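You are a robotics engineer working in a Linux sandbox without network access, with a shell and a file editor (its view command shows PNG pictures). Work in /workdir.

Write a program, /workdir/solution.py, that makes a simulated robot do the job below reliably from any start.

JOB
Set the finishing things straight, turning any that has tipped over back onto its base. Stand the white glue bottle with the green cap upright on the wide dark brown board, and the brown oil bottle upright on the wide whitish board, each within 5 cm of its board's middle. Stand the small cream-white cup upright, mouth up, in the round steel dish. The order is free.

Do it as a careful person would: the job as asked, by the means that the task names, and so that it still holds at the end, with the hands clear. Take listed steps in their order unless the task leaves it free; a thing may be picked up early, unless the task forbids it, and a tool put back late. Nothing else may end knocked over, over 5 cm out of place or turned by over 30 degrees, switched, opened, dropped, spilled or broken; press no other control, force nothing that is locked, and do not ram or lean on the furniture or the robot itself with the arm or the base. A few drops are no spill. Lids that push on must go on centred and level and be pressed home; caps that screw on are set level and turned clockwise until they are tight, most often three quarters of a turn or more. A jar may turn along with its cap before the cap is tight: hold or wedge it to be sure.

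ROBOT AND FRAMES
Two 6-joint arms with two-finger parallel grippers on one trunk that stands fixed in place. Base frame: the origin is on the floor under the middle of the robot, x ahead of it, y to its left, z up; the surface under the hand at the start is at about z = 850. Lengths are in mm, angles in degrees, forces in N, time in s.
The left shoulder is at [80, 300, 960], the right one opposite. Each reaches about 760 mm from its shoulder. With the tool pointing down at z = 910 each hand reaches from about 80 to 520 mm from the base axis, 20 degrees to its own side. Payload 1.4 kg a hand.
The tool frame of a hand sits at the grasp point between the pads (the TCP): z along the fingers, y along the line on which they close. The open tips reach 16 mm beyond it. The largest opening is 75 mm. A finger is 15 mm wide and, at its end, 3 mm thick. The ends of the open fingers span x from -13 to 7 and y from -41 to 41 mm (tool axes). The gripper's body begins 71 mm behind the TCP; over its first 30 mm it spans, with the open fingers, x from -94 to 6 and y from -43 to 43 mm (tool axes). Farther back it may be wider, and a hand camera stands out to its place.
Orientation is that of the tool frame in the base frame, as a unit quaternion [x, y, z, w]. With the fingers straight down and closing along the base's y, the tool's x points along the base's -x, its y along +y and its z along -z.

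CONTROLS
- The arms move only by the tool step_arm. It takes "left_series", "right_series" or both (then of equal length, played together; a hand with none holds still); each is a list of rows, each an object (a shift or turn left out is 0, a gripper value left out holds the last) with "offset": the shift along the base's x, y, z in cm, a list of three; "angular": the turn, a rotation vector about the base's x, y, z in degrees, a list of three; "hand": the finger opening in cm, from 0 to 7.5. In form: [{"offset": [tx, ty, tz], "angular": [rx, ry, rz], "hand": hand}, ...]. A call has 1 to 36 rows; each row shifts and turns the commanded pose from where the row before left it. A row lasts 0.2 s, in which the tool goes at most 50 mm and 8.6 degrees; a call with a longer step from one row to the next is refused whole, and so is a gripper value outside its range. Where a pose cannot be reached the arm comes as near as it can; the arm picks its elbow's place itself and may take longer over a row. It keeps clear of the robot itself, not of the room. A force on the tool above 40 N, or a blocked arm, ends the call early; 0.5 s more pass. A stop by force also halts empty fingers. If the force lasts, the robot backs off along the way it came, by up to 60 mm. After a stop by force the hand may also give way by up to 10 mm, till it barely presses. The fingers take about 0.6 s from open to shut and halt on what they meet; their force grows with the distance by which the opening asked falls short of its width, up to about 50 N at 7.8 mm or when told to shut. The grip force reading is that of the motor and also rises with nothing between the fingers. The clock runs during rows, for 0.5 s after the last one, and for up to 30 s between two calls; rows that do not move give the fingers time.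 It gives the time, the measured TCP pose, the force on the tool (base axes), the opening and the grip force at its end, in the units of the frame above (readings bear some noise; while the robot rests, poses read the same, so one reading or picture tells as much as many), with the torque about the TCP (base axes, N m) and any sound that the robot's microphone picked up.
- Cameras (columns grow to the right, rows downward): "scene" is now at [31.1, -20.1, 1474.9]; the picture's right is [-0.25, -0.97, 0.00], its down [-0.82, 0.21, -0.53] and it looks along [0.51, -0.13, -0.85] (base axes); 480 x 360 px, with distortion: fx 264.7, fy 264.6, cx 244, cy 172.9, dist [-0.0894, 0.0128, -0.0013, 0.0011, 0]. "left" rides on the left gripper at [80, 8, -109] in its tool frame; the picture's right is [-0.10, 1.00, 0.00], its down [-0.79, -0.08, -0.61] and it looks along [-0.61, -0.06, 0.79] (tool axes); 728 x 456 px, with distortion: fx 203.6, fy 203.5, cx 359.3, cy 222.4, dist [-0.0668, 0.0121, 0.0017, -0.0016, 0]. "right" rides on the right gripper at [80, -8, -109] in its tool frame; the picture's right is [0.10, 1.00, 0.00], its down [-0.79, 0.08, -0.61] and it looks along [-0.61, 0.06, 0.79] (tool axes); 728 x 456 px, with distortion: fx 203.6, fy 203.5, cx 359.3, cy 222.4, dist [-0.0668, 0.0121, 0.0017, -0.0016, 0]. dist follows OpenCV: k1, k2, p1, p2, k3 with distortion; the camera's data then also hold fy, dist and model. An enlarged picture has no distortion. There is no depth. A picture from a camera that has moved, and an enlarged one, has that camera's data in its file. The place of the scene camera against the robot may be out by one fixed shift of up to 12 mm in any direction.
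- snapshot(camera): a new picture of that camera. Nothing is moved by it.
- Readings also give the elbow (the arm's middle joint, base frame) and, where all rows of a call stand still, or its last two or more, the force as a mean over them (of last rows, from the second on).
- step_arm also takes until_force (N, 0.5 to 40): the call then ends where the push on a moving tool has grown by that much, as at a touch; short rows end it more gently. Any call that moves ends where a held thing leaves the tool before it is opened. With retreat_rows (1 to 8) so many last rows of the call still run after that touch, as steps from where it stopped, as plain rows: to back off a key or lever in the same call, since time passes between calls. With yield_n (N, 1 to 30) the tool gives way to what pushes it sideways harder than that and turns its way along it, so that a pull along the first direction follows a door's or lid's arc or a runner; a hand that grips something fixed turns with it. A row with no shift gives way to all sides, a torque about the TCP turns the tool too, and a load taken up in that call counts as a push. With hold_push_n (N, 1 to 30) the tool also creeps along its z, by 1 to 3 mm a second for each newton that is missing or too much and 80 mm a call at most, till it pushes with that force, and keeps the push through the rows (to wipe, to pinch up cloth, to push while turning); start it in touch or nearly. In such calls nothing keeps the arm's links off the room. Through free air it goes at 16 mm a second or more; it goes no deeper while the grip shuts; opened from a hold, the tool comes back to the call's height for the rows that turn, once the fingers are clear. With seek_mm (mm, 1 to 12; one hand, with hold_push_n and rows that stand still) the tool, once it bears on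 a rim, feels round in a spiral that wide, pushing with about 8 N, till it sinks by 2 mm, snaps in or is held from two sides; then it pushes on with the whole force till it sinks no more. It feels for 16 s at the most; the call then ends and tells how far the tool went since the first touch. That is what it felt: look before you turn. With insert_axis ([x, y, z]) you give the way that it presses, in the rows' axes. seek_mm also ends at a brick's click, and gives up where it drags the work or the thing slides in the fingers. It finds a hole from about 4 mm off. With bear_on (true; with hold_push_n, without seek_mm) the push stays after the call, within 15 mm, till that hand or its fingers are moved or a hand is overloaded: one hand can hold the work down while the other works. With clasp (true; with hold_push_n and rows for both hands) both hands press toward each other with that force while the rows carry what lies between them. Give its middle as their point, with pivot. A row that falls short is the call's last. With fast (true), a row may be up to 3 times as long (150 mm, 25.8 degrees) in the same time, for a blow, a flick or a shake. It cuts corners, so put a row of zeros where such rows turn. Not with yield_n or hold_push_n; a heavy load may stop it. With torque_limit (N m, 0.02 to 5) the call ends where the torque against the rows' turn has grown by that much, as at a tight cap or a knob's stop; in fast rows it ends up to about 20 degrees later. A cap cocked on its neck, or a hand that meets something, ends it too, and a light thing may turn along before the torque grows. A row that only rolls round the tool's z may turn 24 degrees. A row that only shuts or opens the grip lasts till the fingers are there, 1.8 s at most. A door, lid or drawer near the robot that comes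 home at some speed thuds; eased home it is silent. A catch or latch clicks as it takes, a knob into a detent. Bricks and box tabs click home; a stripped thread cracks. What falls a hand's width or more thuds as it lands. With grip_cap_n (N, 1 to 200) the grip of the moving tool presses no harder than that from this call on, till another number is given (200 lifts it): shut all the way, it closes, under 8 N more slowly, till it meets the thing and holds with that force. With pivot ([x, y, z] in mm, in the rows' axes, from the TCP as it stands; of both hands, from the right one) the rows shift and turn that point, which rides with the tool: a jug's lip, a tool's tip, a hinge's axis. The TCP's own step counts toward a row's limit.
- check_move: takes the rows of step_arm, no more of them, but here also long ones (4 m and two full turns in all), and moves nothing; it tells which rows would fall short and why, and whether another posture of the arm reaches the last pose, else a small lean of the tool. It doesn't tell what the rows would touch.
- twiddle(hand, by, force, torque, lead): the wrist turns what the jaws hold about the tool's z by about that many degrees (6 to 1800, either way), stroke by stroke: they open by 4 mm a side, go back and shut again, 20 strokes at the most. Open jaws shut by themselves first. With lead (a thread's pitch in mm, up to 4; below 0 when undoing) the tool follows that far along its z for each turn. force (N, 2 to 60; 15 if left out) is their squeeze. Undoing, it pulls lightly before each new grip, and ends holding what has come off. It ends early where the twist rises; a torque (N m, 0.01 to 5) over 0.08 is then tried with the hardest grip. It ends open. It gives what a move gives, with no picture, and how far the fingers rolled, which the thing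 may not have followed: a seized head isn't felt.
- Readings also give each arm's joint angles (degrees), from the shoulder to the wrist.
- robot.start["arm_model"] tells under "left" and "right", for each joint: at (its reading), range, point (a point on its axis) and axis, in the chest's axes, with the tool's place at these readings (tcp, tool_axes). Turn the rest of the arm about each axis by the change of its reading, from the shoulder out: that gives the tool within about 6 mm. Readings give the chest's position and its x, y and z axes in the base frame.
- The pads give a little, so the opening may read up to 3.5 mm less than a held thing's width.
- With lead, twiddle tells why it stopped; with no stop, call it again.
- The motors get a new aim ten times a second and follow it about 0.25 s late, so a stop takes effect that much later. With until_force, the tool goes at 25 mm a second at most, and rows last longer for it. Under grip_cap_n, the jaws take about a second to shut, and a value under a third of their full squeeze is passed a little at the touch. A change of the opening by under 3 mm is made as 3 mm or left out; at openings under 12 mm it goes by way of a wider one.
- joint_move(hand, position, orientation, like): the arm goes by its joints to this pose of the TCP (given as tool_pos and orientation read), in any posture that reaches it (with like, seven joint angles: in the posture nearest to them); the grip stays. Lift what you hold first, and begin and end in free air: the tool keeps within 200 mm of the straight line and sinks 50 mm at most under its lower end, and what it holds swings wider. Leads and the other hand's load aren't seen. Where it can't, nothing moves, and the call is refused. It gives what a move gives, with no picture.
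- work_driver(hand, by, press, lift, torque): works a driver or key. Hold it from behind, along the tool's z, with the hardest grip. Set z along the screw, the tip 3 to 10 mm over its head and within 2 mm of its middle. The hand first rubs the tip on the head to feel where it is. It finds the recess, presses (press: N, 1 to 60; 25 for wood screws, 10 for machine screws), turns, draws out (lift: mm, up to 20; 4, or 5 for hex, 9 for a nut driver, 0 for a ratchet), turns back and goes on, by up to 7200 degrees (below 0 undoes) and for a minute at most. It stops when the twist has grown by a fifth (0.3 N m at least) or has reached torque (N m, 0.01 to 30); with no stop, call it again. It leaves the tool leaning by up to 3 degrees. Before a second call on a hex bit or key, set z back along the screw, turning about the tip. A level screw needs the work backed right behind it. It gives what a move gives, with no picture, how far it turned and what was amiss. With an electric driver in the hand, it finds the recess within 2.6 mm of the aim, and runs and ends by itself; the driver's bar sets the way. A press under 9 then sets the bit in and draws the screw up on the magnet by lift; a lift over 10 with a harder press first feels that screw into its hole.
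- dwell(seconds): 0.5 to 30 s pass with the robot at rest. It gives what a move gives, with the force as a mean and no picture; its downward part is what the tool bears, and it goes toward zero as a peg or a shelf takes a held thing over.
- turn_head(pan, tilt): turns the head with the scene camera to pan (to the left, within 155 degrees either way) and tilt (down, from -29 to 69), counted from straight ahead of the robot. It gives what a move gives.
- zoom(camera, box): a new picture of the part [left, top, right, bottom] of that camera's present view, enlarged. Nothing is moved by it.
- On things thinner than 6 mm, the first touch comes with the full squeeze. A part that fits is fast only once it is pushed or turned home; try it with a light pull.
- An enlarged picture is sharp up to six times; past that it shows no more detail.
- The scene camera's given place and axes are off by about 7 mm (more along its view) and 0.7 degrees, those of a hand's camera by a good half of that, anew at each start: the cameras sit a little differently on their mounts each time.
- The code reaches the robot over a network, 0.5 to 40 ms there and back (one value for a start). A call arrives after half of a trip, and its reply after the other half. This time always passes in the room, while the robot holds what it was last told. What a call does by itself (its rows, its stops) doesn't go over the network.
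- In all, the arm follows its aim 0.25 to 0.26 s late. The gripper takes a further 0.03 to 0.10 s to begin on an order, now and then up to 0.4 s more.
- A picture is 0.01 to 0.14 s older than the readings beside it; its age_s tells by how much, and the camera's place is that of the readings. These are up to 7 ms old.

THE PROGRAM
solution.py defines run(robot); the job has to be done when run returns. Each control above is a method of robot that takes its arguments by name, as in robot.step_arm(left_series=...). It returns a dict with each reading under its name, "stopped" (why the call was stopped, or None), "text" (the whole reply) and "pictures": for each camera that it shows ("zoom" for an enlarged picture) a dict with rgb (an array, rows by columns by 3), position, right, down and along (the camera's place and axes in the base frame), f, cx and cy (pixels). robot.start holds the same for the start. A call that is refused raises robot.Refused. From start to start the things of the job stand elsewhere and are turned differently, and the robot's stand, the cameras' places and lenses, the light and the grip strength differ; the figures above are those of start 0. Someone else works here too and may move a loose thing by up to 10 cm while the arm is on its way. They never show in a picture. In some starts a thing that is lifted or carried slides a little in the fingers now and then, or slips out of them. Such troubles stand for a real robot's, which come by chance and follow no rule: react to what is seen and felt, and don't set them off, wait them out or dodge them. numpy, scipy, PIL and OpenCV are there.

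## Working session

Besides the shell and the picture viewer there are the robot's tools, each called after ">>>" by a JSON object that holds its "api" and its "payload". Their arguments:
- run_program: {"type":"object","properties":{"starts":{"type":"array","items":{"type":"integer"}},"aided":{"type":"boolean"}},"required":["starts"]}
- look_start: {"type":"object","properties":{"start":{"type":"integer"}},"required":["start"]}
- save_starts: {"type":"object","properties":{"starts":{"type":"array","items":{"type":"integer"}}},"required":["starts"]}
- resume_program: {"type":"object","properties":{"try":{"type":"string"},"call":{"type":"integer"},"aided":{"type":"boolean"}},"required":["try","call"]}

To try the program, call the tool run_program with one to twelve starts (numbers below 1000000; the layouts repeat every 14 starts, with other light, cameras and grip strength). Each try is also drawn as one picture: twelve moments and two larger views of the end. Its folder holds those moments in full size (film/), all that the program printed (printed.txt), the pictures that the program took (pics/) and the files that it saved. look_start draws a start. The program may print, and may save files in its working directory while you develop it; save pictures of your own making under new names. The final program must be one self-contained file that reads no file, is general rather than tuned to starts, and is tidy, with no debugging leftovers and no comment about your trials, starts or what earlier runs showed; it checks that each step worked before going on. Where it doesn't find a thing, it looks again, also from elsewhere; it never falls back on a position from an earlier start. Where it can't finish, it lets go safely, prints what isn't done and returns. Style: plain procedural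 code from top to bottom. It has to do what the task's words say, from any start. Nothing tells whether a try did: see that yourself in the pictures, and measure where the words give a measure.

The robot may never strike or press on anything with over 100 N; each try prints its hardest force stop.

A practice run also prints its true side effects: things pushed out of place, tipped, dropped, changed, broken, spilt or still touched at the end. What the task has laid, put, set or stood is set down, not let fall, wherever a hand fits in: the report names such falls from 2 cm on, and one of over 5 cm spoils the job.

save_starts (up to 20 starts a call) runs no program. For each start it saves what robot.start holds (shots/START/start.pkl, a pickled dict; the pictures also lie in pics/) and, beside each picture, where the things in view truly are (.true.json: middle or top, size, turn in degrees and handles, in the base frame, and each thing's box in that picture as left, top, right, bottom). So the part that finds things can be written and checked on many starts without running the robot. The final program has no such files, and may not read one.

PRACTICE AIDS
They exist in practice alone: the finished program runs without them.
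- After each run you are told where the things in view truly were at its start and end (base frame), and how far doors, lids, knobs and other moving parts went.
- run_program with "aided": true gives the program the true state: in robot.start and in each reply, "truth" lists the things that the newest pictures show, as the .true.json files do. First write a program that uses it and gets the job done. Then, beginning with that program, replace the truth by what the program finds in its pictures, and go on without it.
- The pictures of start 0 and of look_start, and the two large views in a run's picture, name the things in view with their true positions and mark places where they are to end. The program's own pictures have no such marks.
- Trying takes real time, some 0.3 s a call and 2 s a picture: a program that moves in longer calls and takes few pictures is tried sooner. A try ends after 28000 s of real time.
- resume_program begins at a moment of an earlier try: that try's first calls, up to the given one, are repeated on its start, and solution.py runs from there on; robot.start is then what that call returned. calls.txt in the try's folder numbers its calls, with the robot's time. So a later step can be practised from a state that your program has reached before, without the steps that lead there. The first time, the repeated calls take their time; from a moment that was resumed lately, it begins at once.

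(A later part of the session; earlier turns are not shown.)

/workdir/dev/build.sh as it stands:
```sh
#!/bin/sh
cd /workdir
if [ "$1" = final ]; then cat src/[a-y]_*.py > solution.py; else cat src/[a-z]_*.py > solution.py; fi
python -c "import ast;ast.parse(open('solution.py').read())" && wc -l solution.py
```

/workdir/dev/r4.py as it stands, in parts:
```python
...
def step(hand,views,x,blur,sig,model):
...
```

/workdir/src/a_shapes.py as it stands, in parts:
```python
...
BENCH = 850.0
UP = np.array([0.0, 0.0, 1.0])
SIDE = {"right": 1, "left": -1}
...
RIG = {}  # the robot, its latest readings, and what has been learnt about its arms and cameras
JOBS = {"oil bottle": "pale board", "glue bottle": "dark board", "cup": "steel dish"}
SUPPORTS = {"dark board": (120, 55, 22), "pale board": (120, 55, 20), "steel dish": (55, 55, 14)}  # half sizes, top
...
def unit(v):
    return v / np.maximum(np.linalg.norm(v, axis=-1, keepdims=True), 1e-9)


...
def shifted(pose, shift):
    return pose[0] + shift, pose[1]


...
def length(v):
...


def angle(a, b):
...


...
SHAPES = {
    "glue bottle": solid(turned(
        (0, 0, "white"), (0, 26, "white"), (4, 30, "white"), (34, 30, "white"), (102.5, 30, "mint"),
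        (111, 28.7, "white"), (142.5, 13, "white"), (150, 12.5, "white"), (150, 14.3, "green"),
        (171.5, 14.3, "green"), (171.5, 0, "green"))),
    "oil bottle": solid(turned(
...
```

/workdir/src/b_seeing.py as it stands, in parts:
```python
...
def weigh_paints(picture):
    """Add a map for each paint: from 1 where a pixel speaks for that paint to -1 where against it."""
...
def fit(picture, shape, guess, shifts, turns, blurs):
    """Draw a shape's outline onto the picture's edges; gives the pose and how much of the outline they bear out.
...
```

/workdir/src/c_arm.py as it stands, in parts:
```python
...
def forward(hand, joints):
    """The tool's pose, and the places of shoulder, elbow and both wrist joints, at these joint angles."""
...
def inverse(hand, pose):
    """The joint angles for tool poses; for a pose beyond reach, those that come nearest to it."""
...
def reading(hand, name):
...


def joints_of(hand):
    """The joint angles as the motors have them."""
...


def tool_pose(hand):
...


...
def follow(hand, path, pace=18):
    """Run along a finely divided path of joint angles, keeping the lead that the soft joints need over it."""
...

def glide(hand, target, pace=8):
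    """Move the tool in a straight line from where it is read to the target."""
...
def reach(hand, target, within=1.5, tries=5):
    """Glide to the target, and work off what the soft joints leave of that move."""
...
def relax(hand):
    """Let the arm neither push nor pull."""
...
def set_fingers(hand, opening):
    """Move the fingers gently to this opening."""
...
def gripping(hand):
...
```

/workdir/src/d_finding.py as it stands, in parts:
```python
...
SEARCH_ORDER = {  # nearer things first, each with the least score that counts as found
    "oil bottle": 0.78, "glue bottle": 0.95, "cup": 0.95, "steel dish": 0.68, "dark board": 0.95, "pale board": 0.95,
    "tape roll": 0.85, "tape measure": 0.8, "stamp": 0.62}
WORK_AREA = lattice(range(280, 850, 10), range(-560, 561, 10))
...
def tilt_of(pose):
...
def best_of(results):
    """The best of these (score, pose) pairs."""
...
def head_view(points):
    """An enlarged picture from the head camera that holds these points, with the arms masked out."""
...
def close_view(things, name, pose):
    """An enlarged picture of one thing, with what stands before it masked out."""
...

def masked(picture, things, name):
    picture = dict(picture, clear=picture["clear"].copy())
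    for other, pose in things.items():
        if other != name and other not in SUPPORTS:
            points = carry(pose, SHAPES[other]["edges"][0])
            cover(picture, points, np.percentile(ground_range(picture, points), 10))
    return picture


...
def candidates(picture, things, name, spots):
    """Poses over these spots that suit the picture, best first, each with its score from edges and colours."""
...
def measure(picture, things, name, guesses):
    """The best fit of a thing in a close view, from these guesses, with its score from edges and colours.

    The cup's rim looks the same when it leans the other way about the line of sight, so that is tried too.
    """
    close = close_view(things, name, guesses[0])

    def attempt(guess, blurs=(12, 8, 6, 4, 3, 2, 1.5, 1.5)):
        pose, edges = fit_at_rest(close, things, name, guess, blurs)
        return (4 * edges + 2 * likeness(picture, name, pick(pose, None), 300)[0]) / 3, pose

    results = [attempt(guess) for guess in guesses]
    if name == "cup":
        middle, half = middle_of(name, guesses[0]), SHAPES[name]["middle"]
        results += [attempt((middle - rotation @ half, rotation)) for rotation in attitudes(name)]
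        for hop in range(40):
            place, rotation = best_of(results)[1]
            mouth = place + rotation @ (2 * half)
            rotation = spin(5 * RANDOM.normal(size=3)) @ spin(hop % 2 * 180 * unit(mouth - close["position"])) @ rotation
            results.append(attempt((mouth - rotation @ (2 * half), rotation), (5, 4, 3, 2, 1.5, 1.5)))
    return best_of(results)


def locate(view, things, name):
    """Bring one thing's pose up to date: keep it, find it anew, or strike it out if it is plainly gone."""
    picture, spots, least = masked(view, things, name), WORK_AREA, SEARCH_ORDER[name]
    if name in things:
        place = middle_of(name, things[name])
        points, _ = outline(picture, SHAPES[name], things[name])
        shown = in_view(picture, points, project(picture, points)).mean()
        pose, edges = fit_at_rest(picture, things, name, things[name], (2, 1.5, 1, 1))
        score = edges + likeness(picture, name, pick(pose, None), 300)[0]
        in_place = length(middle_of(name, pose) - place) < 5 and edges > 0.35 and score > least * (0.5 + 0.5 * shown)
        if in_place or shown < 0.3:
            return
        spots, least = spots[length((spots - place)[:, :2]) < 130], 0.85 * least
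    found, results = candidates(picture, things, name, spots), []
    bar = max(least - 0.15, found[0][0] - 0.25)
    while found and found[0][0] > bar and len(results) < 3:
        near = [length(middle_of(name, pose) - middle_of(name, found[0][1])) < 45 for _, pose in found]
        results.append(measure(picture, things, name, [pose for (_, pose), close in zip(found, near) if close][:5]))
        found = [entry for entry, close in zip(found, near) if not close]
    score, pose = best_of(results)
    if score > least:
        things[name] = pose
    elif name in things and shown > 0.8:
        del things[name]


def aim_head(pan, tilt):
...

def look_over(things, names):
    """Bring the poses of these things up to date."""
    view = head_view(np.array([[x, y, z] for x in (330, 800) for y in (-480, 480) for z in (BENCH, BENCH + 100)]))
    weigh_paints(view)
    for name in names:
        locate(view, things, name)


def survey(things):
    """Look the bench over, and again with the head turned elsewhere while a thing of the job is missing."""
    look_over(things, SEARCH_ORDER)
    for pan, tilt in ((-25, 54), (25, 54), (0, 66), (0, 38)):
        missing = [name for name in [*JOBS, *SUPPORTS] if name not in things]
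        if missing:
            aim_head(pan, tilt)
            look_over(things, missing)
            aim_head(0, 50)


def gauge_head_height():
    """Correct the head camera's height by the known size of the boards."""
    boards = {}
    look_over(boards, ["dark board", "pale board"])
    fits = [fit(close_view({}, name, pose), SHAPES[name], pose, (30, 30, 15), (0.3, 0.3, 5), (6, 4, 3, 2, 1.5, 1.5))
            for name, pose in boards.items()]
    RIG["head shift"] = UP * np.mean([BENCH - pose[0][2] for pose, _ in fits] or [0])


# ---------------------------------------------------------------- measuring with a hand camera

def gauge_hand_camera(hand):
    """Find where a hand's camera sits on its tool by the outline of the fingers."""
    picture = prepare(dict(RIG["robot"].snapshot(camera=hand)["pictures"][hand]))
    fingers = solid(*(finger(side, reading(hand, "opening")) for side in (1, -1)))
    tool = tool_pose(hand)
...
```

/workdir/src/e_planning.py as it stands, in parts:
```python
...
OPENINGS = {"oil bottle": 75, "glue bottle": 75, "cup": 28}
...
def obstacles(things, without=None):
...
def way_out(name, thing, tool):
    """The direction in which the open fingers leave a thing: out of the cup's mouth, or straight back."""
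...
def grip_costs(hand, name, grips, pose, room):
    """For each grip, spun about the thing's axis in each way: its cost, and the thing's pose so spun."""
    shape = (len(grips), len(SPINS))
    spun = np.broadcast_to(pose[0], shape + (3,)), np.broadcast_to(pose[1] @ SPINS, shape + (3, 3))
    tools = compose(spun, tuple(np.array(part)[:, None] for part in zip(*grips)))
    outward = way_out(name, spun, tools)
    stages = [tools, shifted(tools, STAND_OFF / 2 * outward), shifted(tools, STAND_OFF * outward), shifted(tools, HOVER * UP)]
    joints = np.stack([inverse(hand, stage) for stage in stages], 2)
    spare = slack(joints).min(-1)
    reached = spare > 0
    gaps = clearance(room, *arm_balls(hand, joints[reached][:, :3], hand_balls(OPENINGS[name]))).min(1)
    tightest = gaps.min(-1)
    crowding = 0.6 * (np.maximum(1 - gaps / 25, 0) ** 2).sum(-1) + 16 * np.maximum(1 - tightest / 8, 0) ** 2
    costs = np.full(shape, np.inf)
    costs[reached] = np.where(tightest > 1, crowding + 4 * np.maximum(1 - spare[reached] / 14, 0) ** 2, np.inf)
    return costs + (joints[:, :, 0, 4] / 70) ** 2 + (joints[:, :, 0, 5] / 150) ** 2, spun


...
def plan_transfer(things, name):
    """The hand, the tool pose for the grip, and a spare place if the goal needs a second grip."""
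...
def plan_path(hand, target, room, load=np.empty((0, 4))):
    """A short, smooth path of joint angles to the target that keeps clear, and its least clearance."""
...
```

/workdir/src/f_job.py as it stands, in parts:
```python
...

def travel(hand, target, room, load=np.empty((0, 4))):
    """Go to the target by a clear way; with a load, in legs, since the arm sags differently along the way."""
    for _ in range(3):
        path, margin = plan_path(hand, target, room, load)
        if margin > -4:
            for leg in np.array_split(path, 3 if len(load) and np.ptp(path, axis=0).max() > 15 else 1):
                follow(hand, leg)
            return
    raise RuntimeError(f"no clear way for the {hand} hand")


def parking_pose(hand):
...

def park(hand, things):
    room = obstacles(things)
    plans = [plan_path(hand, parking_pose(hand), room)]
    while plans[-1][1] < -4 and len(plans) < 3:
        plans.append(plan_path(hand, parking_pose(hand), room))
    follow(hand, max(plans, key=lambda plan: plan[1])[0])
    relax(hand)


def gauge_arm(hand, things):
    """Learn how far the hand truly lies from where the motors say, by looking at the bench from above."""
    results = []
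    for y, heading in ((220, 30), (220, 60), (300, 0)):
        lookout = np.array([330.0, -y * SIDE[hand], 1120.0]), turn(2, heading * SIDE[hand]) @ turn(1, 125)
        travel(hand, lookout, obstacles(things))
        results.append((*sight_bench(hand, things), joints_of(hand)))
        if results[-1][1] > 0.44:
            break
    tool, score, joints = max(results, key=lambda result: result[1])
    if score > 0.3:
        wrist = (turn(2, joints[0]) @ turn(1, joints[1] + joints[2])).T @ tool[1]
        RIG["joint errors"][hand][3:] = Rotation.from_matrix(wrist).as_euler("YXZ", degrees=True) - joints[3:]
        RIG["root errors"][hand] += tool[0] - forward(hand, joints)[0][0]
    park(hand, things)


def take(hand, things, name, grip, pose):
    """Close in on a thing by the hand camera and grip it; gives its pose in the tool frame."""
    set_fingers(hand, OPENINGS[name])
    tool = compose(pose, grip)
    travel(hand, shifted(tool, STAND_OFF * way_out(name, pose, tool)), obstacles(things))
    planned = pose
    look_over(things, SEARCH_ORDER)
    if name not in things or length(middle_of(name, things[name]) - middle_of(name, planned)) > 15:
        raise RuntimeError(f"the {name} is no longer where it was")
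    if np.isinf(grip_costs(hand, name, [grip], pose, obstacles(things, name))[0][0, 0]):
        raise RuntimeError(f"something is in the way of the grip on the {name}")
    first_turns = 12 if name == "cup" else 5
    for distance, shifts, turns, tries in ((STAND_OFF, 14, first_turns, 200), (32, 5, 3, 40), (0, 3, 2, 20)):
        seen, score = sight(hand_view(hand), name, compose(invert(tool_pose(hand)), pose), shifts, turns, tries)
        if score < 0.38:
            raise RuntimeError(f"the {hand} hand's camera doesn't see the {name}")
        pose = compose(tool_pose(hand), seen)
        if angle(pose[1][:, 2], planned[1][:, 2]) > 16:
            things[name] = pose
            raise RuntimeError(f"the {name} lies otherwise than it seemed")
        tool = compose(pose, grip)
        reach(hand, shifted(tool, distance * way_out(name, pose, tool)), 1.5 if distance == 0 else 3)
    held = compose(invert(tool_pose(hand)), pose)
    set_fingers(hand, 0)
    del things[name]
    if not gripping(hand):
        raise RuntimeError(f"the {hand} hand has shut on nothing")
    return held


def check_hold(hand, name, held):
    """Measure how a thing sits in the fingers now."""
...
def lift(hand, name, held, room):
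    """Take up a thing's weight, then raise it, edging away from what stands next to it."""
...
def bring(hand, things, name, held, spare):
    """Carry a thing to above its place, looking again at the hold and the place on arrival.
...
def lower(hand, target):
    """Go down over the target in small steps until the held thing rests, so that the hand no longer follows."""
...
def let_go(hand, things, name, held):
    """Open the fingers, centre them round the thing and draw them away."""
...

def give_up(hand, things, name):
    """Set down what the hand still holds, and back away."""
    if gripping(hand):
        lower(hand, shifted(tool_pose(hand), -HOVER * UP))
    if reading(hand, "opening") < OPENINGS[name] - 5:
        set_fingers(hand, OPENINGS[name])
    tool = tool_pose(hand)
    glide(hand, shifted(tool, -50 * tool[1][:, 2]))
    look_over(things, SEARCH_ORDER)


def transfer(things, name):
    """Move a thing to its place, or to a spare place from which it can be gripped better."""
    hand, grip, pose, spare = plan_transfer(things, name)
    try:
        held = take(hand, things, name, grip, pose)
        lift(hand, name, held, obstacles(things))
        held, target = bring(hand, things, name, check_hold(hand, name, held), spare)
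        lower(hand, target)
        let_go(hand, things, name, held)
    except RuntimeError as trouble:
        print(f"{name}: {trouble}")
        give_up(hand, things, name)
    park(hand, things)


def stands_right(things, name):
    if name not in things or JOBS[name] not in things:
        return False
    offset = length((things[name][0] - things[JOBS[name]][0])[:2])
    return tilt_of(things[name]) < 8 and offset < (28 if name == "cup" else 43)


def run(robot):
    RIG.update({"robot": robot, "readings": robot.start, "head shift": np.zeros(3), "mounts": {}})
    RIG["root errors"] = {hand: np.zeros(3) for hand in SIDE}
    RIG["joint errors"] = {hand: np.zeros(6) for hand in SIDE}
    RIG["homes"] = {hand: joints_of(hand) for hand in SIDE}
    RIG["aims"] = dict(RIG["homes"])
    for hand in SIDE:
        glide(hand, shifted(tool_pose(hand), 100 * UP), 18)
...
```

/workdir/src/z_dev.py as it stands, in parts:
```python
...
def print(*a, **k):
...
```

```bash
cd /workdir; for s in 28 30 31 34; do echo == $s; grep -E "search|measure #|head shift|^\[.{5}\] look" runs/008_start$s/dev.txt | head -28 | cut -c1-130; done; cat dev/show.py
```

```text
== 28
[ 16.3]   search dark board 1.39 next 0.82 [720.8 -79.8 861.1] tilt 0 0.8s
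[ 16.3]   measure #0 dark board sc 1.28 (0.57+0.79) [718.6 -81.4 861. ] tilt 0 err [ 4.6  9.6 -0. ] ttilt 0
[ 16.3]   search pale board 1.30 next 0.79 [604.6 241.6 860.1] tilt 0 0.9s
[ 16.3]   measure #1 pale board sc 1.33 (0.62+0.75) [602.5 239.9 860.5] tilt 0 err [ 6.5 10.9  0.5] ttilt 0
[ 16.3] look #2 missing [] 1.9s
[ 16.3] head shift [0.  0.  2.1]
[ 16.3]   search oil bottle 1.05 next 0.61 [523.9 115.9 945.7] tilt 0 1.2s
[ 16.3]   measure #3 oil bottle sc 1.06 (0.59+0.40) [521.7 115.  945.8] tilt 0 err [ 7.7 10.   1.8] ttilt 0
[ 16.3]   search glue bottle 1.62 next -1.00 [ 351.8 -264.   880. ] tilt 90 1.3s
[ 16.3]   measure #4 glue bottle sc 1.56 (0.71+0.91) [ 350.2 -264.9  880.1] tilt 90 err [3.2 7.1 0.1] ttilt 90
[ 16.3]   search cup 1.31 next -1.00 [428.6 -12.7 888.5] tilt 35 1.7s
[ 16.3]   measure #5 cup sc 1.28 (0.61+0.69) [428.1 -13.4 891.5] tilt 42 err [5.1 9.6 0.5] ttilt 46
[ 16.3]   search steel dish 1.14 next 0.33 [ 520.1 -369.3  871. ] tilt 0 0.2s
[ 16.3]   measure #6 steel dish sc 1.22 (0.68+0.47) [ 517.2 -368.7  871.1] tilt 0 err [4.2 8.3 0.1] ttilt 0
[ 16.3]   search dark board 1.40 next 0.79 [721.7 -80.2 861.1] tilt 0 0.8s
[ 16.3]   measure #7 dark board sc 1.32 (0.59+0.79) [721.  -81.6 861. ] tilt 0 err [7.  9.4 0. ] ttilt 0
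[ 16.3]   search pale board 1.39 next 0.74 [606.1 242.4 860.2] tilt 0 0.8s
[ 16.3]   measure #8 pale board sc 1.38 (0.66+0.75) [603.9 240.7 860.7] tilt 0 err [ 7.9 11.7  0.7] ttilt 0
[ 16.3]   search tape roll 1.16 next 0.42 [523.8   0.5 874. ] tilt 0 0.3s
[ 16.3]   measure #9 tape roll sc 1.25 (0.70+0.47) [523.6  -0.2 874.2] tilt 0 err [6.6 9.8 0.2] ttilt 0
[ 16.3]   search tape measure 1.09 next 0.64 [ 457.2 -150.1  882.5] tilt 0 1.0s
[ 16.3]   measure #10 tape measure sc 1.00 (0.56+0.39) [ 455.3 -150.9  882.5] tilt 0 err [ 5.3  9.1 -0.5] ttilt 1
[ 16.3]   search stamp 0.86 next 0.51 [474.9 132.1 889. ] tilt 0 1.2s
[ 16.3]   measure #11 stamp sc 0.98 (0.58+0.31) [474.3 131.6 889. ] tilt 0 err [ 9.3 11.6  0. ] ttilt 0
[ 16.3] look #12 missing [] 9.5s
[ 65.5] look #13 missing [] 0.2s
[ 95.3] look #19 missing [] 0.2s
[127.0]   search oil bottle 1.02 next 0.37 [613.1 239.1 965.7] tilt 0 0.5s
== 30
[ 15.6]   search dark board 1.37 next 0.96 [797.1  -6.2 861.2] tilt 0 0.9s
[ 15.6]   measure #0 dark board sc 1.04 (0.43+0.70) [794.7  -7.9 862.2] tilt 1 err [25.7 -1.9  1.2] ttilt 0
[ 15.6]   search pale board 0.89 next 0.59 [726.2 224.9 860.2] tilt 0 0.8s
[ 15.6]   measure #1 pale board sc 0.80 (0.43+0.35) [724.1 221.5 860.6] tilt 1 err [29.1  2.5  0.6] ttilt 0
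[ 15.6] look #2 missing ['pale board'] 2.0s
[ 15.6] head shift [ -0.   -0.  -11.9]
[ 15.6]   search oil bottle 1.08 next 0.62 [578.7 156.2 945.8] tilt 0 1.2s
[ 15.6]   measure #3 oil bottle sc 1.12 (0.63+0.43) [576.9 155.4 945.9] tilt 0 err [12.9  0.4  1.9] ttilt 0
[ 15.6]   search glue bottle 1.55 next 0.77 [ 498.8 -252.5  880. ] tilt 90 1.2s
[ 15.6]   measure #4 glue bottle sc 1.46 (0.69+0.81) [ 497.5 -253.9  880. ] tilt 90 err [ 6.5 -0.9  1. ] ttilt 90
[ 15.6]   search cup 1.40 next 0.92 [472.   25.6 893.2] tilt 89 1.7s
[ 15.6]   measure #5 cup sc 1.15 (0.54+0.65) [476.   23.2 884.6] tilt 21 err [ 3.  -3.8 -6.4] ttilt 46
[ 15.6]   search steel dish 1.03 next 0.58 [ 642.8 -257.8  871. ] tilt 0 0.2s
[ 15.6]   measure #6 steel dish sc 1.13 (0.69+0.32) [ 640.5 -257.6  871.1] tilt 0 err [ 7.5 -0.6  0.1] ttilt 0
[ 15.6]   search dark board 1.41 next 0.96 [783.3  -5.8 861.1] tilt 0 0.8s
[ 15.6]   measure #7 dark board sc 1.30 (0.62+0.71) [781.6  -7.  861.7] tilt 0 err [12.6 -1.   0.7] ttilt 0
[ 15.6]   search pale board 1.36 next 0.60 [713.3 222.5 860.1] tilt 0 0.8s
[ 15.6]   measure #8 pale board sc 1.29 (0.63+0.67) [710.6 220.2 860.8] tilt 1 err [15.6  1.2  0.8] ttilt 0
[ 15.6]   search tape roll 1.20 next 0.38 [580.7  41.  874. ] tilt 0 0.3s
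[ 15.6]   measure #9 tape roll sc 1.28 (0.74+0.44) [578.9  40.3 874.2] tilt 0 err [11.9  0.3  0.2] ttilt 0
[ 15.6]   search tape measure 1.17 next 0.53 [ 510.5 -108.9  882.5] tilt 0 1.1s
[ 15.6]   measure #10 tape measure sc 1.02 (0.58+0.38) [ 509.2 -109.5  882.5] tilt 0 err [ 9.2  0.5 -0.5] ttilt 1
[ 15.6]   search stamp 0.87 next 0.46 [531.4 173.1 889. ] tilt 0 1.2s
[ 15.6]   measure #11 stamp sc 1.06 (0.67+0.25) [530.2 172.5 889. ] tilt 0 err [15.2  2.5  0. ] ttilt 0
[ 15.6] look #12 missing [] 9.6s
[ 63.3] look #13 missing [] 0.2s
[ 93.0] look #19 missing [] 0.2s
[124.3]   search oil bottle 1.14 next 0.55 [722.3 211.6 965.8] tilt 0 0.5s
== 31
[ 16.1]   search dark board 1.21 next 0.87 [734.5  14.1 861.1] tilt 0 0.8s
[ 16.1]   measure #0 dark board sc 0.96 (0.46+0.52) [732.1  16.1 861.5] tilt 1 err [32.1  6.1  0.5] ttilt 0
[ 16.1]   search pale board 1.05 next 0.81 [732.6 318.7 860.1] tilt 0 0.9s
[ 16.1]   measure #1 pale board sc 0.95 (0.45+0.53) [731.  318.9 860.4] tilt 1 err [31.  38.9  0.4] ttilt 0
[ 16.1] look #2 missing ['pale board'] 2.0s
[ 16.1] head shift [ -0.   -0.  -15.9]
[ 16.1]   search oil bottle 0.99 next 0.59 [574.7 156.6 945.8] tilt 0 1.3s
[ 16.1]   measure #3 oil bottle sc 1.06 (0.63+0.34) [573.7 155.4 945.8] tilt 0 err [9.7 0.4 1.8] ttilt 0
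[ 16.1]   search glue bottle 1.52 next 0.78 [ 506.9 -252.8  880. ] tilt 90 1.2s
[ 16.1]   measure #4 glue bottle sc 1.46 (0.72+0.74) [ 505.6 -254.3  880. ] tilt 90 err [14.6 -1.3  1. ] ttilt 90
[ 16.1]   search cup 1.39 next 0.93 [477.8  27.7 886.8] tilt 23 1.7s
[ 16.1]   measure #5 cup sc 1.41 (0.71+0.69) [483.3  26.6 892. ] tilt 44 err [10.3 -0.4  1. ] ttilt 46
[ 16.1]   search steel dish 1.06 next 0.47 [ 649.8 -277.   871. ] tilt 0 0.2s
[ 16.1]   measure #6 steel dish sc 1.10 (0.67+0.32) [ 647.5 -277.   871.1] tilt 0 err [16.5  1.   0.1] ttilt 0
[ 16.1]   search dark board 1.41 next 1.02 [716.8  13.6 861. ] tilt 0 0.7s
[ 16.1]   measure #7 dark board sc 1.29 (0.66+0.63) [715.1  12.6 861.1] tilt 0 err [15.1  2.6  0.1] ttilt 0
[ 16.1]   search pale board 1.34 next 1.01 [713.6 285.7 860.1] tilt 0 0.8s
[ 16.1]   measure #8 pale board sc 1.41 (0.76+0.59) [711.8 283.4 860.3] tilt 0 err [11.8  3.4  0.3] ttilt 0
[ 16.1]   search tape roll 1.27 next 0.33 [580.7  41.6 874. ] tilt 0 0.3s
[ 16.1]   measure #9 tape roll sc 1.36 (0.79+0.46) [579.5  40.7 874.1] tilt 0 err [12.5  0.7  0.1] ttilt 0
[ 16.1]   search tape measure 1.15 next 0.59 [ 515.4 -109.4  882.5] tilt 0 1.2s
[ 16.1]   measure #10 tape measure sc 1.07 (0.60+0.39) [ 513.9 -110.1  882.5] tilt 0 err [13.9 -0.1 -0.5] ttilt 1
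[ 16.1]   search stamp 0.62 next 0.43 [532.4 171.7 889. ] tilt 0 1.3s
[ 16.1]   measure #11 stamp sc 0.72 (0.47+0.16) [528.6 170.8 889. ] tilt 0 err [13.6  0.8  0. ] ttilt 0
[ 16.1] look #12 missing [] 9.5s
[ 64.9]   search pale board 0.47 next 0.46 [669.3 285.7 860. ] tilt 0 0.3s
[ 64.9] look #13 missing [] 0.4s
[100.2] look #19 missing [] 0.2s
== 34
[ 15.8]   search dark board 1.34 next 1.01 [771.6 -35.6 861.1] tilt 0 0.8s
[ 15.8]   measure #0 dark board sc 1.15 (0.55+0.63) [769.4 -35.8 861.5] tilt 1 err [12.4 -2.8  0.5] ttilt 0
[ 15.8]   search pale board 1.35 next 0.66 [692.8 247.6 860.1] tilt 0 0.9s
[ 15.8]   measure #1 pale board sc 1.34 (0.67+0.67) [690.7 246.1 860.8] tilt 1 err [ 3.7 -2.9  0.8] ttilt 0
[ 15.8] look #2 missing [] 2.0s
[ 15.8] head shift [-0.  -0.  -4.9]
[ 15.8]   search oil bottle 0.96 next 0.44 [616.9 104.  945.8] tilt 0 1.2s
[ 15.8]   measure #3 oil bottle sc 1.01 (0.59+0.35) [615.3 102.8 946. ] tilt 1 err [ 1.3 -2.2  2. ] ttilt 0
[ 15.8]   search glue bottle 1.63 next 0.90 [ 551.4 -314.1  880. ] tilt 90 1.2s
[ 15.8]   measure #4 glue bottle sc 1.32 (0.56+0.85) [ 550.7 -316.1  880.3] tilt 90 err [  9.7 -13.1   1.3] ttilt 90
[ 15.8]   search cup 1.37 next -1.00 [519.8 -29.2 885.6] tilt 23 1.7s
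[ 15.8]   measure #5 cup sc 1.20 (0.55+0.69) [525.9 -27.6 891.7] tilt 44 err [ 2.9 -4.6  0.7] ttilt 46
[ 15.8]   search steel dish 1.01 next 0.44 [ 704.3 -305.9  871. ] tilt 0 0.2s
[ 15.8]   measure #6 steel dish sc 1.03 (0.60+0.34) [ 701.9 -304.2  871. ] tilt 0 
[ 15.8]   search dark board 1.38 next 1.13 [765.9 -36.8 861. ] tilt 0 0.8s
[ 15.8]   measure #7 dark board sc 1.16 (0.54+0.65) [764.3 -36.9 861.3] tilt 0 err [ 7.3 -3.9  0.3] ttilt 0
[ 15.8]   search pale board 1.42 next 0.89 [687.8 245.7 860.1] tilt 0 0.8s
[ 15.8]   measure #8 pale board sc 1.29 (0.63+0.69) [686.  244.4 860.5] tilt 1 err [-1.  -4.6  0.5] ttilt 0
[ 15.8]   search tape roll 1.22 next 0.40 [622.5 -13.2 874. ] tilt 0 0.3s
[ 15.8]   measure #9 tape roll sc 1.20 (0.67+0.46) [621.9 -14.2 874.2] tilt 0 err [ 4.9 -4.2  0.2] ttilt 0
[ 15.8]   search tape measure 1.07 next 0.74 [ 560.8 -166.7  882.5] tilt 0 1.1s
[ 15.8]   measure #10 tape measure sc 1.10 (0.64+0.37) [ 558.1 -167.3  882.5] tilt 0 
[ 15.8]   search stamp 0.85 next 0.41 [570.1 116.3 889. ] tilt 0 1.2s
[ 15.8]   measure #11 stamp sc 0.98 (0.58+0.31) [568.7 116.5 889. ] tilt 0 err [ 3.7 -3.5  0. ] ttilt 0
[ 15.8] look #12 missing [] 9.4s
[ 64.7] look #13 missing [] 0.2s
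[ 96.6] look #19 missing [] 0.2s
[129.4] look #21 missing [] 0.2s
from lib import *
def load(run): return pickle.load(open(glob.glob(f'runs/{run}/log.pkl')[0],'rb'))
def pic(e):
    c=prepare(dict(e['pic']));c['clear']=np.where(c['clear8'],2000,0).astype(np.float32);return c
def draw(k,e,i,size=(480,360)):
    c=pic(e)
    if k=='sight':
        im=overlay(c,[(e['name'],e['seen'] if e['seen'] is not None else e['expected'])],2,crop=[160,20,560,320])
    elif k=='measure': im=overlay(c,[(e['name'],e['seen'])],2)
    else: im=overlay(c,list(e['things'].items()),2)
    im=cv2.resize(im,size,interpolation=cv2.INTER_AREA);cv2.putText(im,f'#{i}'+(' NONE' if k=='sight' and e['seen'] is None else ''),(3,16),0,.6,(0,255,255),2);return im
if __name__=='__main__':
    if os.path.exists('dev/t.png'): os.remove('dev/t.png')
    ims=[];cols=int(os.environ.get('COLS',3));w=int(os.environ.get('W',480))
    for a in sys.argv[1:]:
        if not a.isdigit(): L=load(a)
        else: ims.append(draw(*L[int(a)],a,(w,w*3//4)))
    tile(ims,'dev/t.png',cols)
```

```bash
cd /workdir; grep -h -A3 '!!' runs/008_start*/dev.txt | cut -c1-260 | head -70
```

```text
[151.6]   !! call 96 stopped in row 8 (right hand): the held thing left the tool; the commanded pose is now the measured one | right joints allow a turn about the tool's z of: [20.0, -220.0] stopped in row 8 (right hand): the held thing left the tool; the comm
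[154.2] >>> glue bottle: the right arm was stopped: stopped in row 8 (right hand): the held thing left the tool; the commanded pose is now the measured one call 96
[156.9]   fingers 75 75.1 g 0.1 moved [ 0.  -0.2  0. ]
[159.3]   search glue bottle 1.42 next -1.00 [ 349.3 -265.8  880. ] tilt 90 1.2s
--
[276.9]   !! call 159 stopped in row 14 (right hand): the arm was blocked; the commanded pose is now the measured one | right joints allow a turn about the tool's z of: [10.0, -110.0] stops so far: 1 stopped in row 14 (right hand): the arm was blocked; the com
[280.8] >>> glue bottle: the right arm was stopped: stopped in row 14 (right hand): the arm was blocked; the commanded pose is now the measured one call 159
[287.8]   lowered to [ 0.4  0.8 56.8] [ 0.4 -1.3  0.1] 0.5/1 0.2/2 0.7/2 -0.0/2 relax [-1.1 -0.4  3.1]
[289.3]   fingers 75 75.0 g 0.1 moved [-1.2 -0.7 -4.2]
--
[ 95.6]   !! call 60 stopped in row 3 (left hand): the arm was blocked; the commanded pose is now the measured one | left joints allow a turn about the tool's z of: [110.0, -120.0] stops so far: 1 stopped in row 3 (left hand): the arm was blocked; the commande
[ 97.2] >>> oil bottle: the left arm was stopped: stopped in row 3 (left hand): the arm was blocked; the commanded pose is now the measured one call 60
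[ 97.2]       ~~ truth oil bottle [640.0, 307.0, 990.0] -> [638.0, 307.0, 980.0] tilt 4 call 61
[ 98.3]       ~~ truth oil bottle [638.0, 307.0, 980.0] -> [640.0, 307.0, 973.0] tilt 4 call 62
--
[149.3]   !! call 91 stopped in row 6 (right hand): the held thing left the tool; the commanded pose is now the measured one | right joints allow a turn about the tool's z of: [40.0, -200.0] heard: thud stops so far: 1 stopped in row 6 (right hand): the held t
[154.3] >>> glue bottle: the right arm was stopped: stopped in row 6 (right hand): the held thing left the tool; the commanded pose is now the measured one call 91
[157.0]   fingers 75 75.0 g 0.1 moved [-0.1 -0.3 -0.3]
[159.3]   search glue bottle 1.49 next 0.76 [ 465.9 -279.8  880. ] tilt 90 1.3s
--
[ 83.7]   !! call 51 stopped in row 6 (left hand): the held thing left the tool; the commanded pose is now the measured one | left joints allow a turn about the tool's z of: [120.0, -110.0] stopped in row 6 (left hand): the held thing left the tool; the comman
[ 85.3] >>> oil bottle: the left arm was stopped: stopped in row 6 (left hand): the held thing left the tool; the commanded pose is now the measured one call 51
[ 91.9]   lowered to [ 2.  -0.2 54.9] [-0.7 -1.5  0.1] 0.7/3 0.0/3 0.3/4 0.3/5 relax [0.2 0.3 1.3]
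[ 94.0]   fingers 75 75.0 g 0.1 moved [-0.   0.1 -0.1]
--
[135.8]   !! call 83 stopped in row 6 (left hand): the held thing left the tool; the commanded pose is now the measured one | left joints allow a turn about the tool's z of: [110.0, -110.0] stopped in row 6 (left hand): the held thing left the tool; the comman
[137.4] >>> oil bottle: the left arm was stopped: stopped in row 6 (left hand): the held thing left the tool; the commanded pose is now the measured one call 83
[144.0]   lowered to [ 1.8 -0.9 55. ] [-0.6 -1.5 -0.2] 1.1/3 0.0/4 0.2/4 0.2/3 relax [ 0.4 -0.   1.6]
[146.1]   fingers 75 75.0 g 0.1 moved [-0.1 -0.1 -0.4]
--
[158.9]   !! call 103 stopped in row 10 (right hand): the held thing left the tool; the commanded pose is now the measured one | right joints allow a turn about the tool's z of: [40.0, -200.0] stopped in row 10 (right hand): the held thing left the tool; the c
[164.5] >>> glue bottle: the right arm was stopped: stopped in row 10 (right hand): the held thing left the tool; the commanded pose is now the measured one call 103
[164.5]       ~~ truth glue bottle [582.0, -275.0, 893.0] -> [553.0, -281.0, 880.0] tilt 90 call 104
[167.0]   fingers 75 74.6 g 0.1 moved [-0.2 -0.5 -0.9]
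--
[ 86.7]   !! call 54 stopped in row 7 (left hand): the held thing left the tool; the commanded pose is now the measured one | left joints allow a turn about the tool's z of: [120.0, -110.0] stopped in row 7 (left hand): the held thing left the tool; the comman
[ 88.9] >>> oil bottle: the left arm was stopped: stopped in row 7 (left hand): the held thing left the tool; the commanded pose is now the measured one call 54
[ 95.6]   lowered to [ 1.2 -0.2 55.8] [-0.4 -1.4  0.1] 0.3/2 0.2/4 0.2/5 0.3/5 relax [ 0.1 -0.1  1.8]
[ 97.8]   fingers 75 75.0 g 0.0 moved [0. 0. 0.]
```

```bash
cd /workdir; cp -r src src_v3; python - <<'EOF'
import re
def sub(path, old, new):
    s=open(path).read()
    assert s.count(old)==1,(path,old,s.count(old))
    open(path,'w').write(s.replace(old,new))
d='src/d_finding.py'
sub(d,'''    "oil bottle": 0.78, "glue bottle": 0.95, "cup": 0.95, "steel dish": 0.68, "dark board": 0.95, "pale board": 0.95,
    "tape roll": 0.85, "tape measure": 0.8, "stamp": 0.62}''','''    "oil bottle": 0.78, "glue bottle": 0.95, "pale board": 0.95, "cup": 0.95, "steel dish": 0.68, "dark board": 0.95,
    "tape roll": 0.85, "tape measure": 0.8, "stamp": 0.58}''')
sub(d,'''def masked(picture, things, name):
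    picture = dict(picture, clear=picture["clear"].copy())
    for other, pose in things.items():
        if other != name and other not in SUPPORTS:
''','''def masked(picture, things, name):
    """The picture without the other things; for the cup also without the pale board, whose corners resemble it."""
    picture = dict(picture, clear=picture["clear"].copy())
    for other, pose in things.items():
        if (other != name and other not in SUPPORTS) or (name, other) == ("cup", "pale board"):
''')
sub(d,'''    The cup's rim looks the same when it leans the other way about the line of sight, so that is tried too.
''','''    The cup's rim looks the same when it leans the other way about the line of sight, so that is tried too.
    The attitude that a thing is known to have had is given the benefit of the doubt.
''')
sub(d,'''            results.append(attempt((mouth - rotation @ (2 * half), rotation), (5, 4, 3, 2, 1.5, 1.5)))
    return best_of(results)
''','''            results.append(attempt((mouth - rotation @ (2 * half), rotation), (5, 4, 3, 2, 1.5, 1.5)))
    if name in things:
        results.append(attempt(things[name]))
        results = [(score + 0.12 * (angle(pose[1][:, 2], things[name][1][:, 2]) < 8), pose) for score, pose in results]
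    return best_of(results)
''')
sub(d,'''        spots, least = spots[length((spots - place)[:, :2]) < 130], 0.85 * least
''','''        spots, least = spots[length((spots - place)[:, :2]) < 130], 0.92 * least
''')
sub(d,'''    bar = max(least - 0.15, found[0][0] - 0.25)
''','''    bar = max(least - 0.2, found[0][0] - 0.25)
''')
sub(d,'''def look_over(things, names):
    """Bring the poses of these things up to date."""
    view = head_view(np.array([[x, y, z] for x in (330, 800) for y in (-480, 480) for z in (BENCH, BENCH + 100)]))
    weigh_paints(view)
    for name in names:
''','''def wide_view():
    view = head_view(np.array([[x, y, z] for x in (330, 800) for y in (-480, 480) for z in (BENCH, BENCH + 100)]))
    weigh_paints(view)
    return view


def look_over(things, names):
    """Bring the poses of these things up to date."""
    view = wide_view()
    for name in names:
''')
sub(d,'''    """Look the bench over, and again with the head turned elsewhere while a thing of the job is missing."""''','''    """Look the bench over, and again with the head turned elsewhere while a thing is missing."""''')
sub(d,'''        missing = [name for name in [*JOBS, *SUPPORTS] if name not in things]''','''        missing = [name for name in SEARCH_ORDER if name not in things]''')
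s=open(d).read()
a=s.index('def gauge_head_height');b=s.index('# ---------------------------------------------------------------- measuring with a hand camera')
s=s[:a]+'''def gauge_head_height():
    """Correct the head camera's height by the known size of the boards."""
    view, rises = wide_view(), []
    for name in ("dark board", "pale board"):
        guesses = [pose for _, pose in candidates(view, {}, name, WORK_AREA)[:8]]
        close = close_view({}, name, guesses[0])
        fits = [fit(close, SHAPES[name], shifted(guess, slide * unit(guess[0] - close["position"])),
                    (30, 30, 15), (0.3, 0.3, 5), (10, 8, 6, 4, 3, 2, 1.5, 1.5)) for guess in guesses for slide in (-20, 0, 20)]
        pose, edges = max(fits, key=lambda result: result[1])
        if edges > 0.45:
            rises.append(BENCH - pose[0][2])
    RIG["head shift"] = UP * np.mean(rises or [0])


'''+s[b:]
open(d,'w').write(s)

e='src/e_planning.py'
sub(e,'np.where(tightest > 1, crowding','np.where(tightest > -1, crowding')

f='src/f_job.py'
sub(f,'''def travel(hand, target, room''','''def attempt(step, *arguments):
    """Run a step, and tell whether it worked."""
    try:
        step(*arguments)
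    except RuntimeError as trouble:
        print(f"Trouble: {trouble}")
        return False
    return True


def travel(hand, target, room''')
sub(f,'''def gauge_arm(hand, things):''','''def clear_view(hand):
    """Raise a hand from where it starts, and swing it out of the head camera's way."""
    glide(hand, shifted(tool_pose(hand), 100 * UP), 18)
    follow(hand, np.linspace(joints_of(hand), inverse(hand, parking_pose(hand)), 100))
    set_fingers(hand, 75)


def gauge_arm(hand, things):''')
sub(f,'''        RIG["root errors"][hand] += tool[0] - forward(hand, joints)[0][0]
    park(hand, things)
''','''        RIG["root errors"][hand] += tool[0] - forward(hand, joints)[0][0]
''')
sub(f,'''        reach(hand, shifted(tool, distance * way_out(name, pose, tool)), 1.5 if distance == 0 else 3)
    held =''','''        reach(hand, shifted(tool, distance * way_out(name, pose, tool)), 3, 3 if distance == 0 else 5)
    if length(tool[0] - tool_pose(hand)[0]) > 8:
        raise RuntimeError(f"the fingers have met something on their way to the {name}")
    reach(hand, tool, 1.5, 3)
    held =''')
s=open(f).read()
a=s.index('def give_up');
s=s[:a]+'''def give_up(hand, things, name):
    """Set down what the hand still holds, and back away."""
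    if gripping(hand):
        place, rotation = tool_pose(hand)
        attempt(lower, hand, (np.append(place[:2], min(place[2], BENCH + 70)), rotation))
    if reading(hand, "opening") < OPENINGS[name] - 5:
        set_fingers(hand, OPENINGS[name])
    relax(hand)
    tool = tool_pose(hand)
    glide(hand, shifted(tool, -50 * tool[1][:, 2]))
    look_over(things, SEARCH_ORDER)


def move(hand, things, name, grip, pose, spare):
    """Take a thing and set it down; after a mere stop of the arm, the thing is lifted and brought again."""
    held = take(hand, things, name, grip, pose)
    for last_try in (False, False, True):
        try:
            lift(hand, name, held, obstacles(things))
            held, target = bring(hand, things, name, check_hold(hand, name, held), spare)
            lower(hand, target)
            break
        except RuntimeError as trouble:
            if last_try or not gripping(hand) or "left the tool" in str(trouble):
                raise
            print(f"Trouble: {trouble}")
    let_go(hand, things, name, held)


def transfer(things, name):
    """Move a thing to its place, or to a spare place from which it can be gripped better."""
    hand, grip, pose, spare = plan_transfer(things, name)
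    if not attempt(move, hand, things, name, grip, pose, spare):
        attempt(give_up, hand, things, name)
    park(hand, things)


def stands_right(things, name):
    if name not in things or JOBS[name] not in things:
        return False
    offset = length((things[name][0] - things[JOBS[name]][0])[:2])
    return tilt_of(things[name]) < 8 and offset < (28 if name == "cup" else 43)


def run(robot):
    RIG.update({"robot": robot, "readings": robot.start, "head shift": np.zeros(3), "mounts": {}})
    RIG["root errors"] = {hand: np.zeros(3) for hand in SIDE}
    RIG["joint errors"] = {hand: np.zeros(6) for hand in SIDE}
    RIG["homes"] = {hand: joints_of(hand) for hand in SIDE}
    RIG["aims"] = dict(RIG["homes"])
    for hand in SIDE:
        attempt(clear_view, hand)
        gauge_hand_camera(hand)
    aim_head(0, 50)
    gauge_head_height()
    things = {}
    survey(things)
    if not things:
        print("Not done: nothing was found on the bench.")
        return
    for hand in SIDE:
        attempt(gauge_arm, hand, things)
        park(hand, things)

    tries = dict.fromkeys(JOBS, 0)
    while True:
        open_jobs = [name for name in JOBS if not stands_right(things, name)]
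        doable = [name for name in open_jobs if name in things and JOBS[name] in things and tries[name] < 9]
        if not doable:
            break
        name = min(doable, key=lambda name: tries[name] // 3)
        tries[name] += 1
        if not attempt(transfer, things, name):
            del things[name]
        survey(things)

    for name in open_jobs:
        print(f"Not done: the {name} does not stand on the {JOBS[name]}.")
    if not open_jobs:
        print("Both bottles and the cup stand upright on their places.")
'''
a=s.index('def park(');b=s.index('def clear_view')
s=s[:a]+'''def park(hand, things):
    """Take the clearest way to the side of the bench."""
    room = obstacles(things)
    for _ in range(3):
        plans = [plan_path(hand, parking_pose(hand), room)]
        while plans[-1][1] < -4 and len(plans) < 3:
            plans.append(plan_path(hand, parking_pose(hand), room))
        if attempt(follow, hand, max(plans, key=lambda plan: plan[1])[0]):
            break
    attempt(relax, hand)


'''+s[b:]
open(f,'w').write(s)
EOF
sed -i 's/    def attempt(guess, blurs=/    def refit(guess, blurs=/; s/\[attempt(/[refit(/; s/append(attempt(/append(refit(/' src/d_finding.py; grep -n "attempt\|refit" src/d_finding.py; dev/build.sh
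```

```text
120:    def refit(guess, blurs=(12, 8, 6, 4, 3, 2, 1.5, 1.5)):
124:    results = [refit(guess) for guess in guesses]
127:        results += [refit((middle - rotation @ half, rotation)) for rotation in attitudes(name)]
132:            results.append(refit((mouth - rotation @ (2 * half), rotation), (5, 4, 3, 2, 1.5, 1.5)))
134:        results.append(refit(things[name]))
237:    for attempt in range(tries):
238:        around, spread = (expected, 2.6 * attempt / tries) if attempt < tries / 2 else (best, 0.5)
1254 solution.py
```

```bash
cd /workdir; python - <<'EOF'
def sub(path, old, new):
    s=open(path).read()
    assert s.count(old)==1,(path,old,s.count(old))
    open(path,'w').write(s.replace(old,new))
d='src/d_finding.py'
sub(d,'''    for attempt in range(tries):
        around, spread = (expected, 2.6 * attempt / tries) if attempt < tries / 2 else (best, 0.5)''','''    for number in range(tries):
        around, spread = (expected, 2.6 * number / tries) if number < tries / 2 else (best, 0.5)''')
sub(d,'''    if name in things:
        results.append(refit(things[name]))
        results = [(score + 0.12 * (angle(pose[1][:, 2], things[name][1][:, 2]) < 8), pose) for score, pose in results]
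''','''        if name in things:
            results.append(refit(things[name]))
            results = [(score + 0.12 * (angle(pose[1][:, 2], things[name][1][:, 2]) < 8), pose) for score, pose in results]
''')
sub(d,"    The attitude that a thing is known to have had is given","    The attitude that it is known to have had is given")
sub(d,"0.92 * least","0.85 * least")
EOF
dev/build.sh
```

```text
1254 solution.py
```

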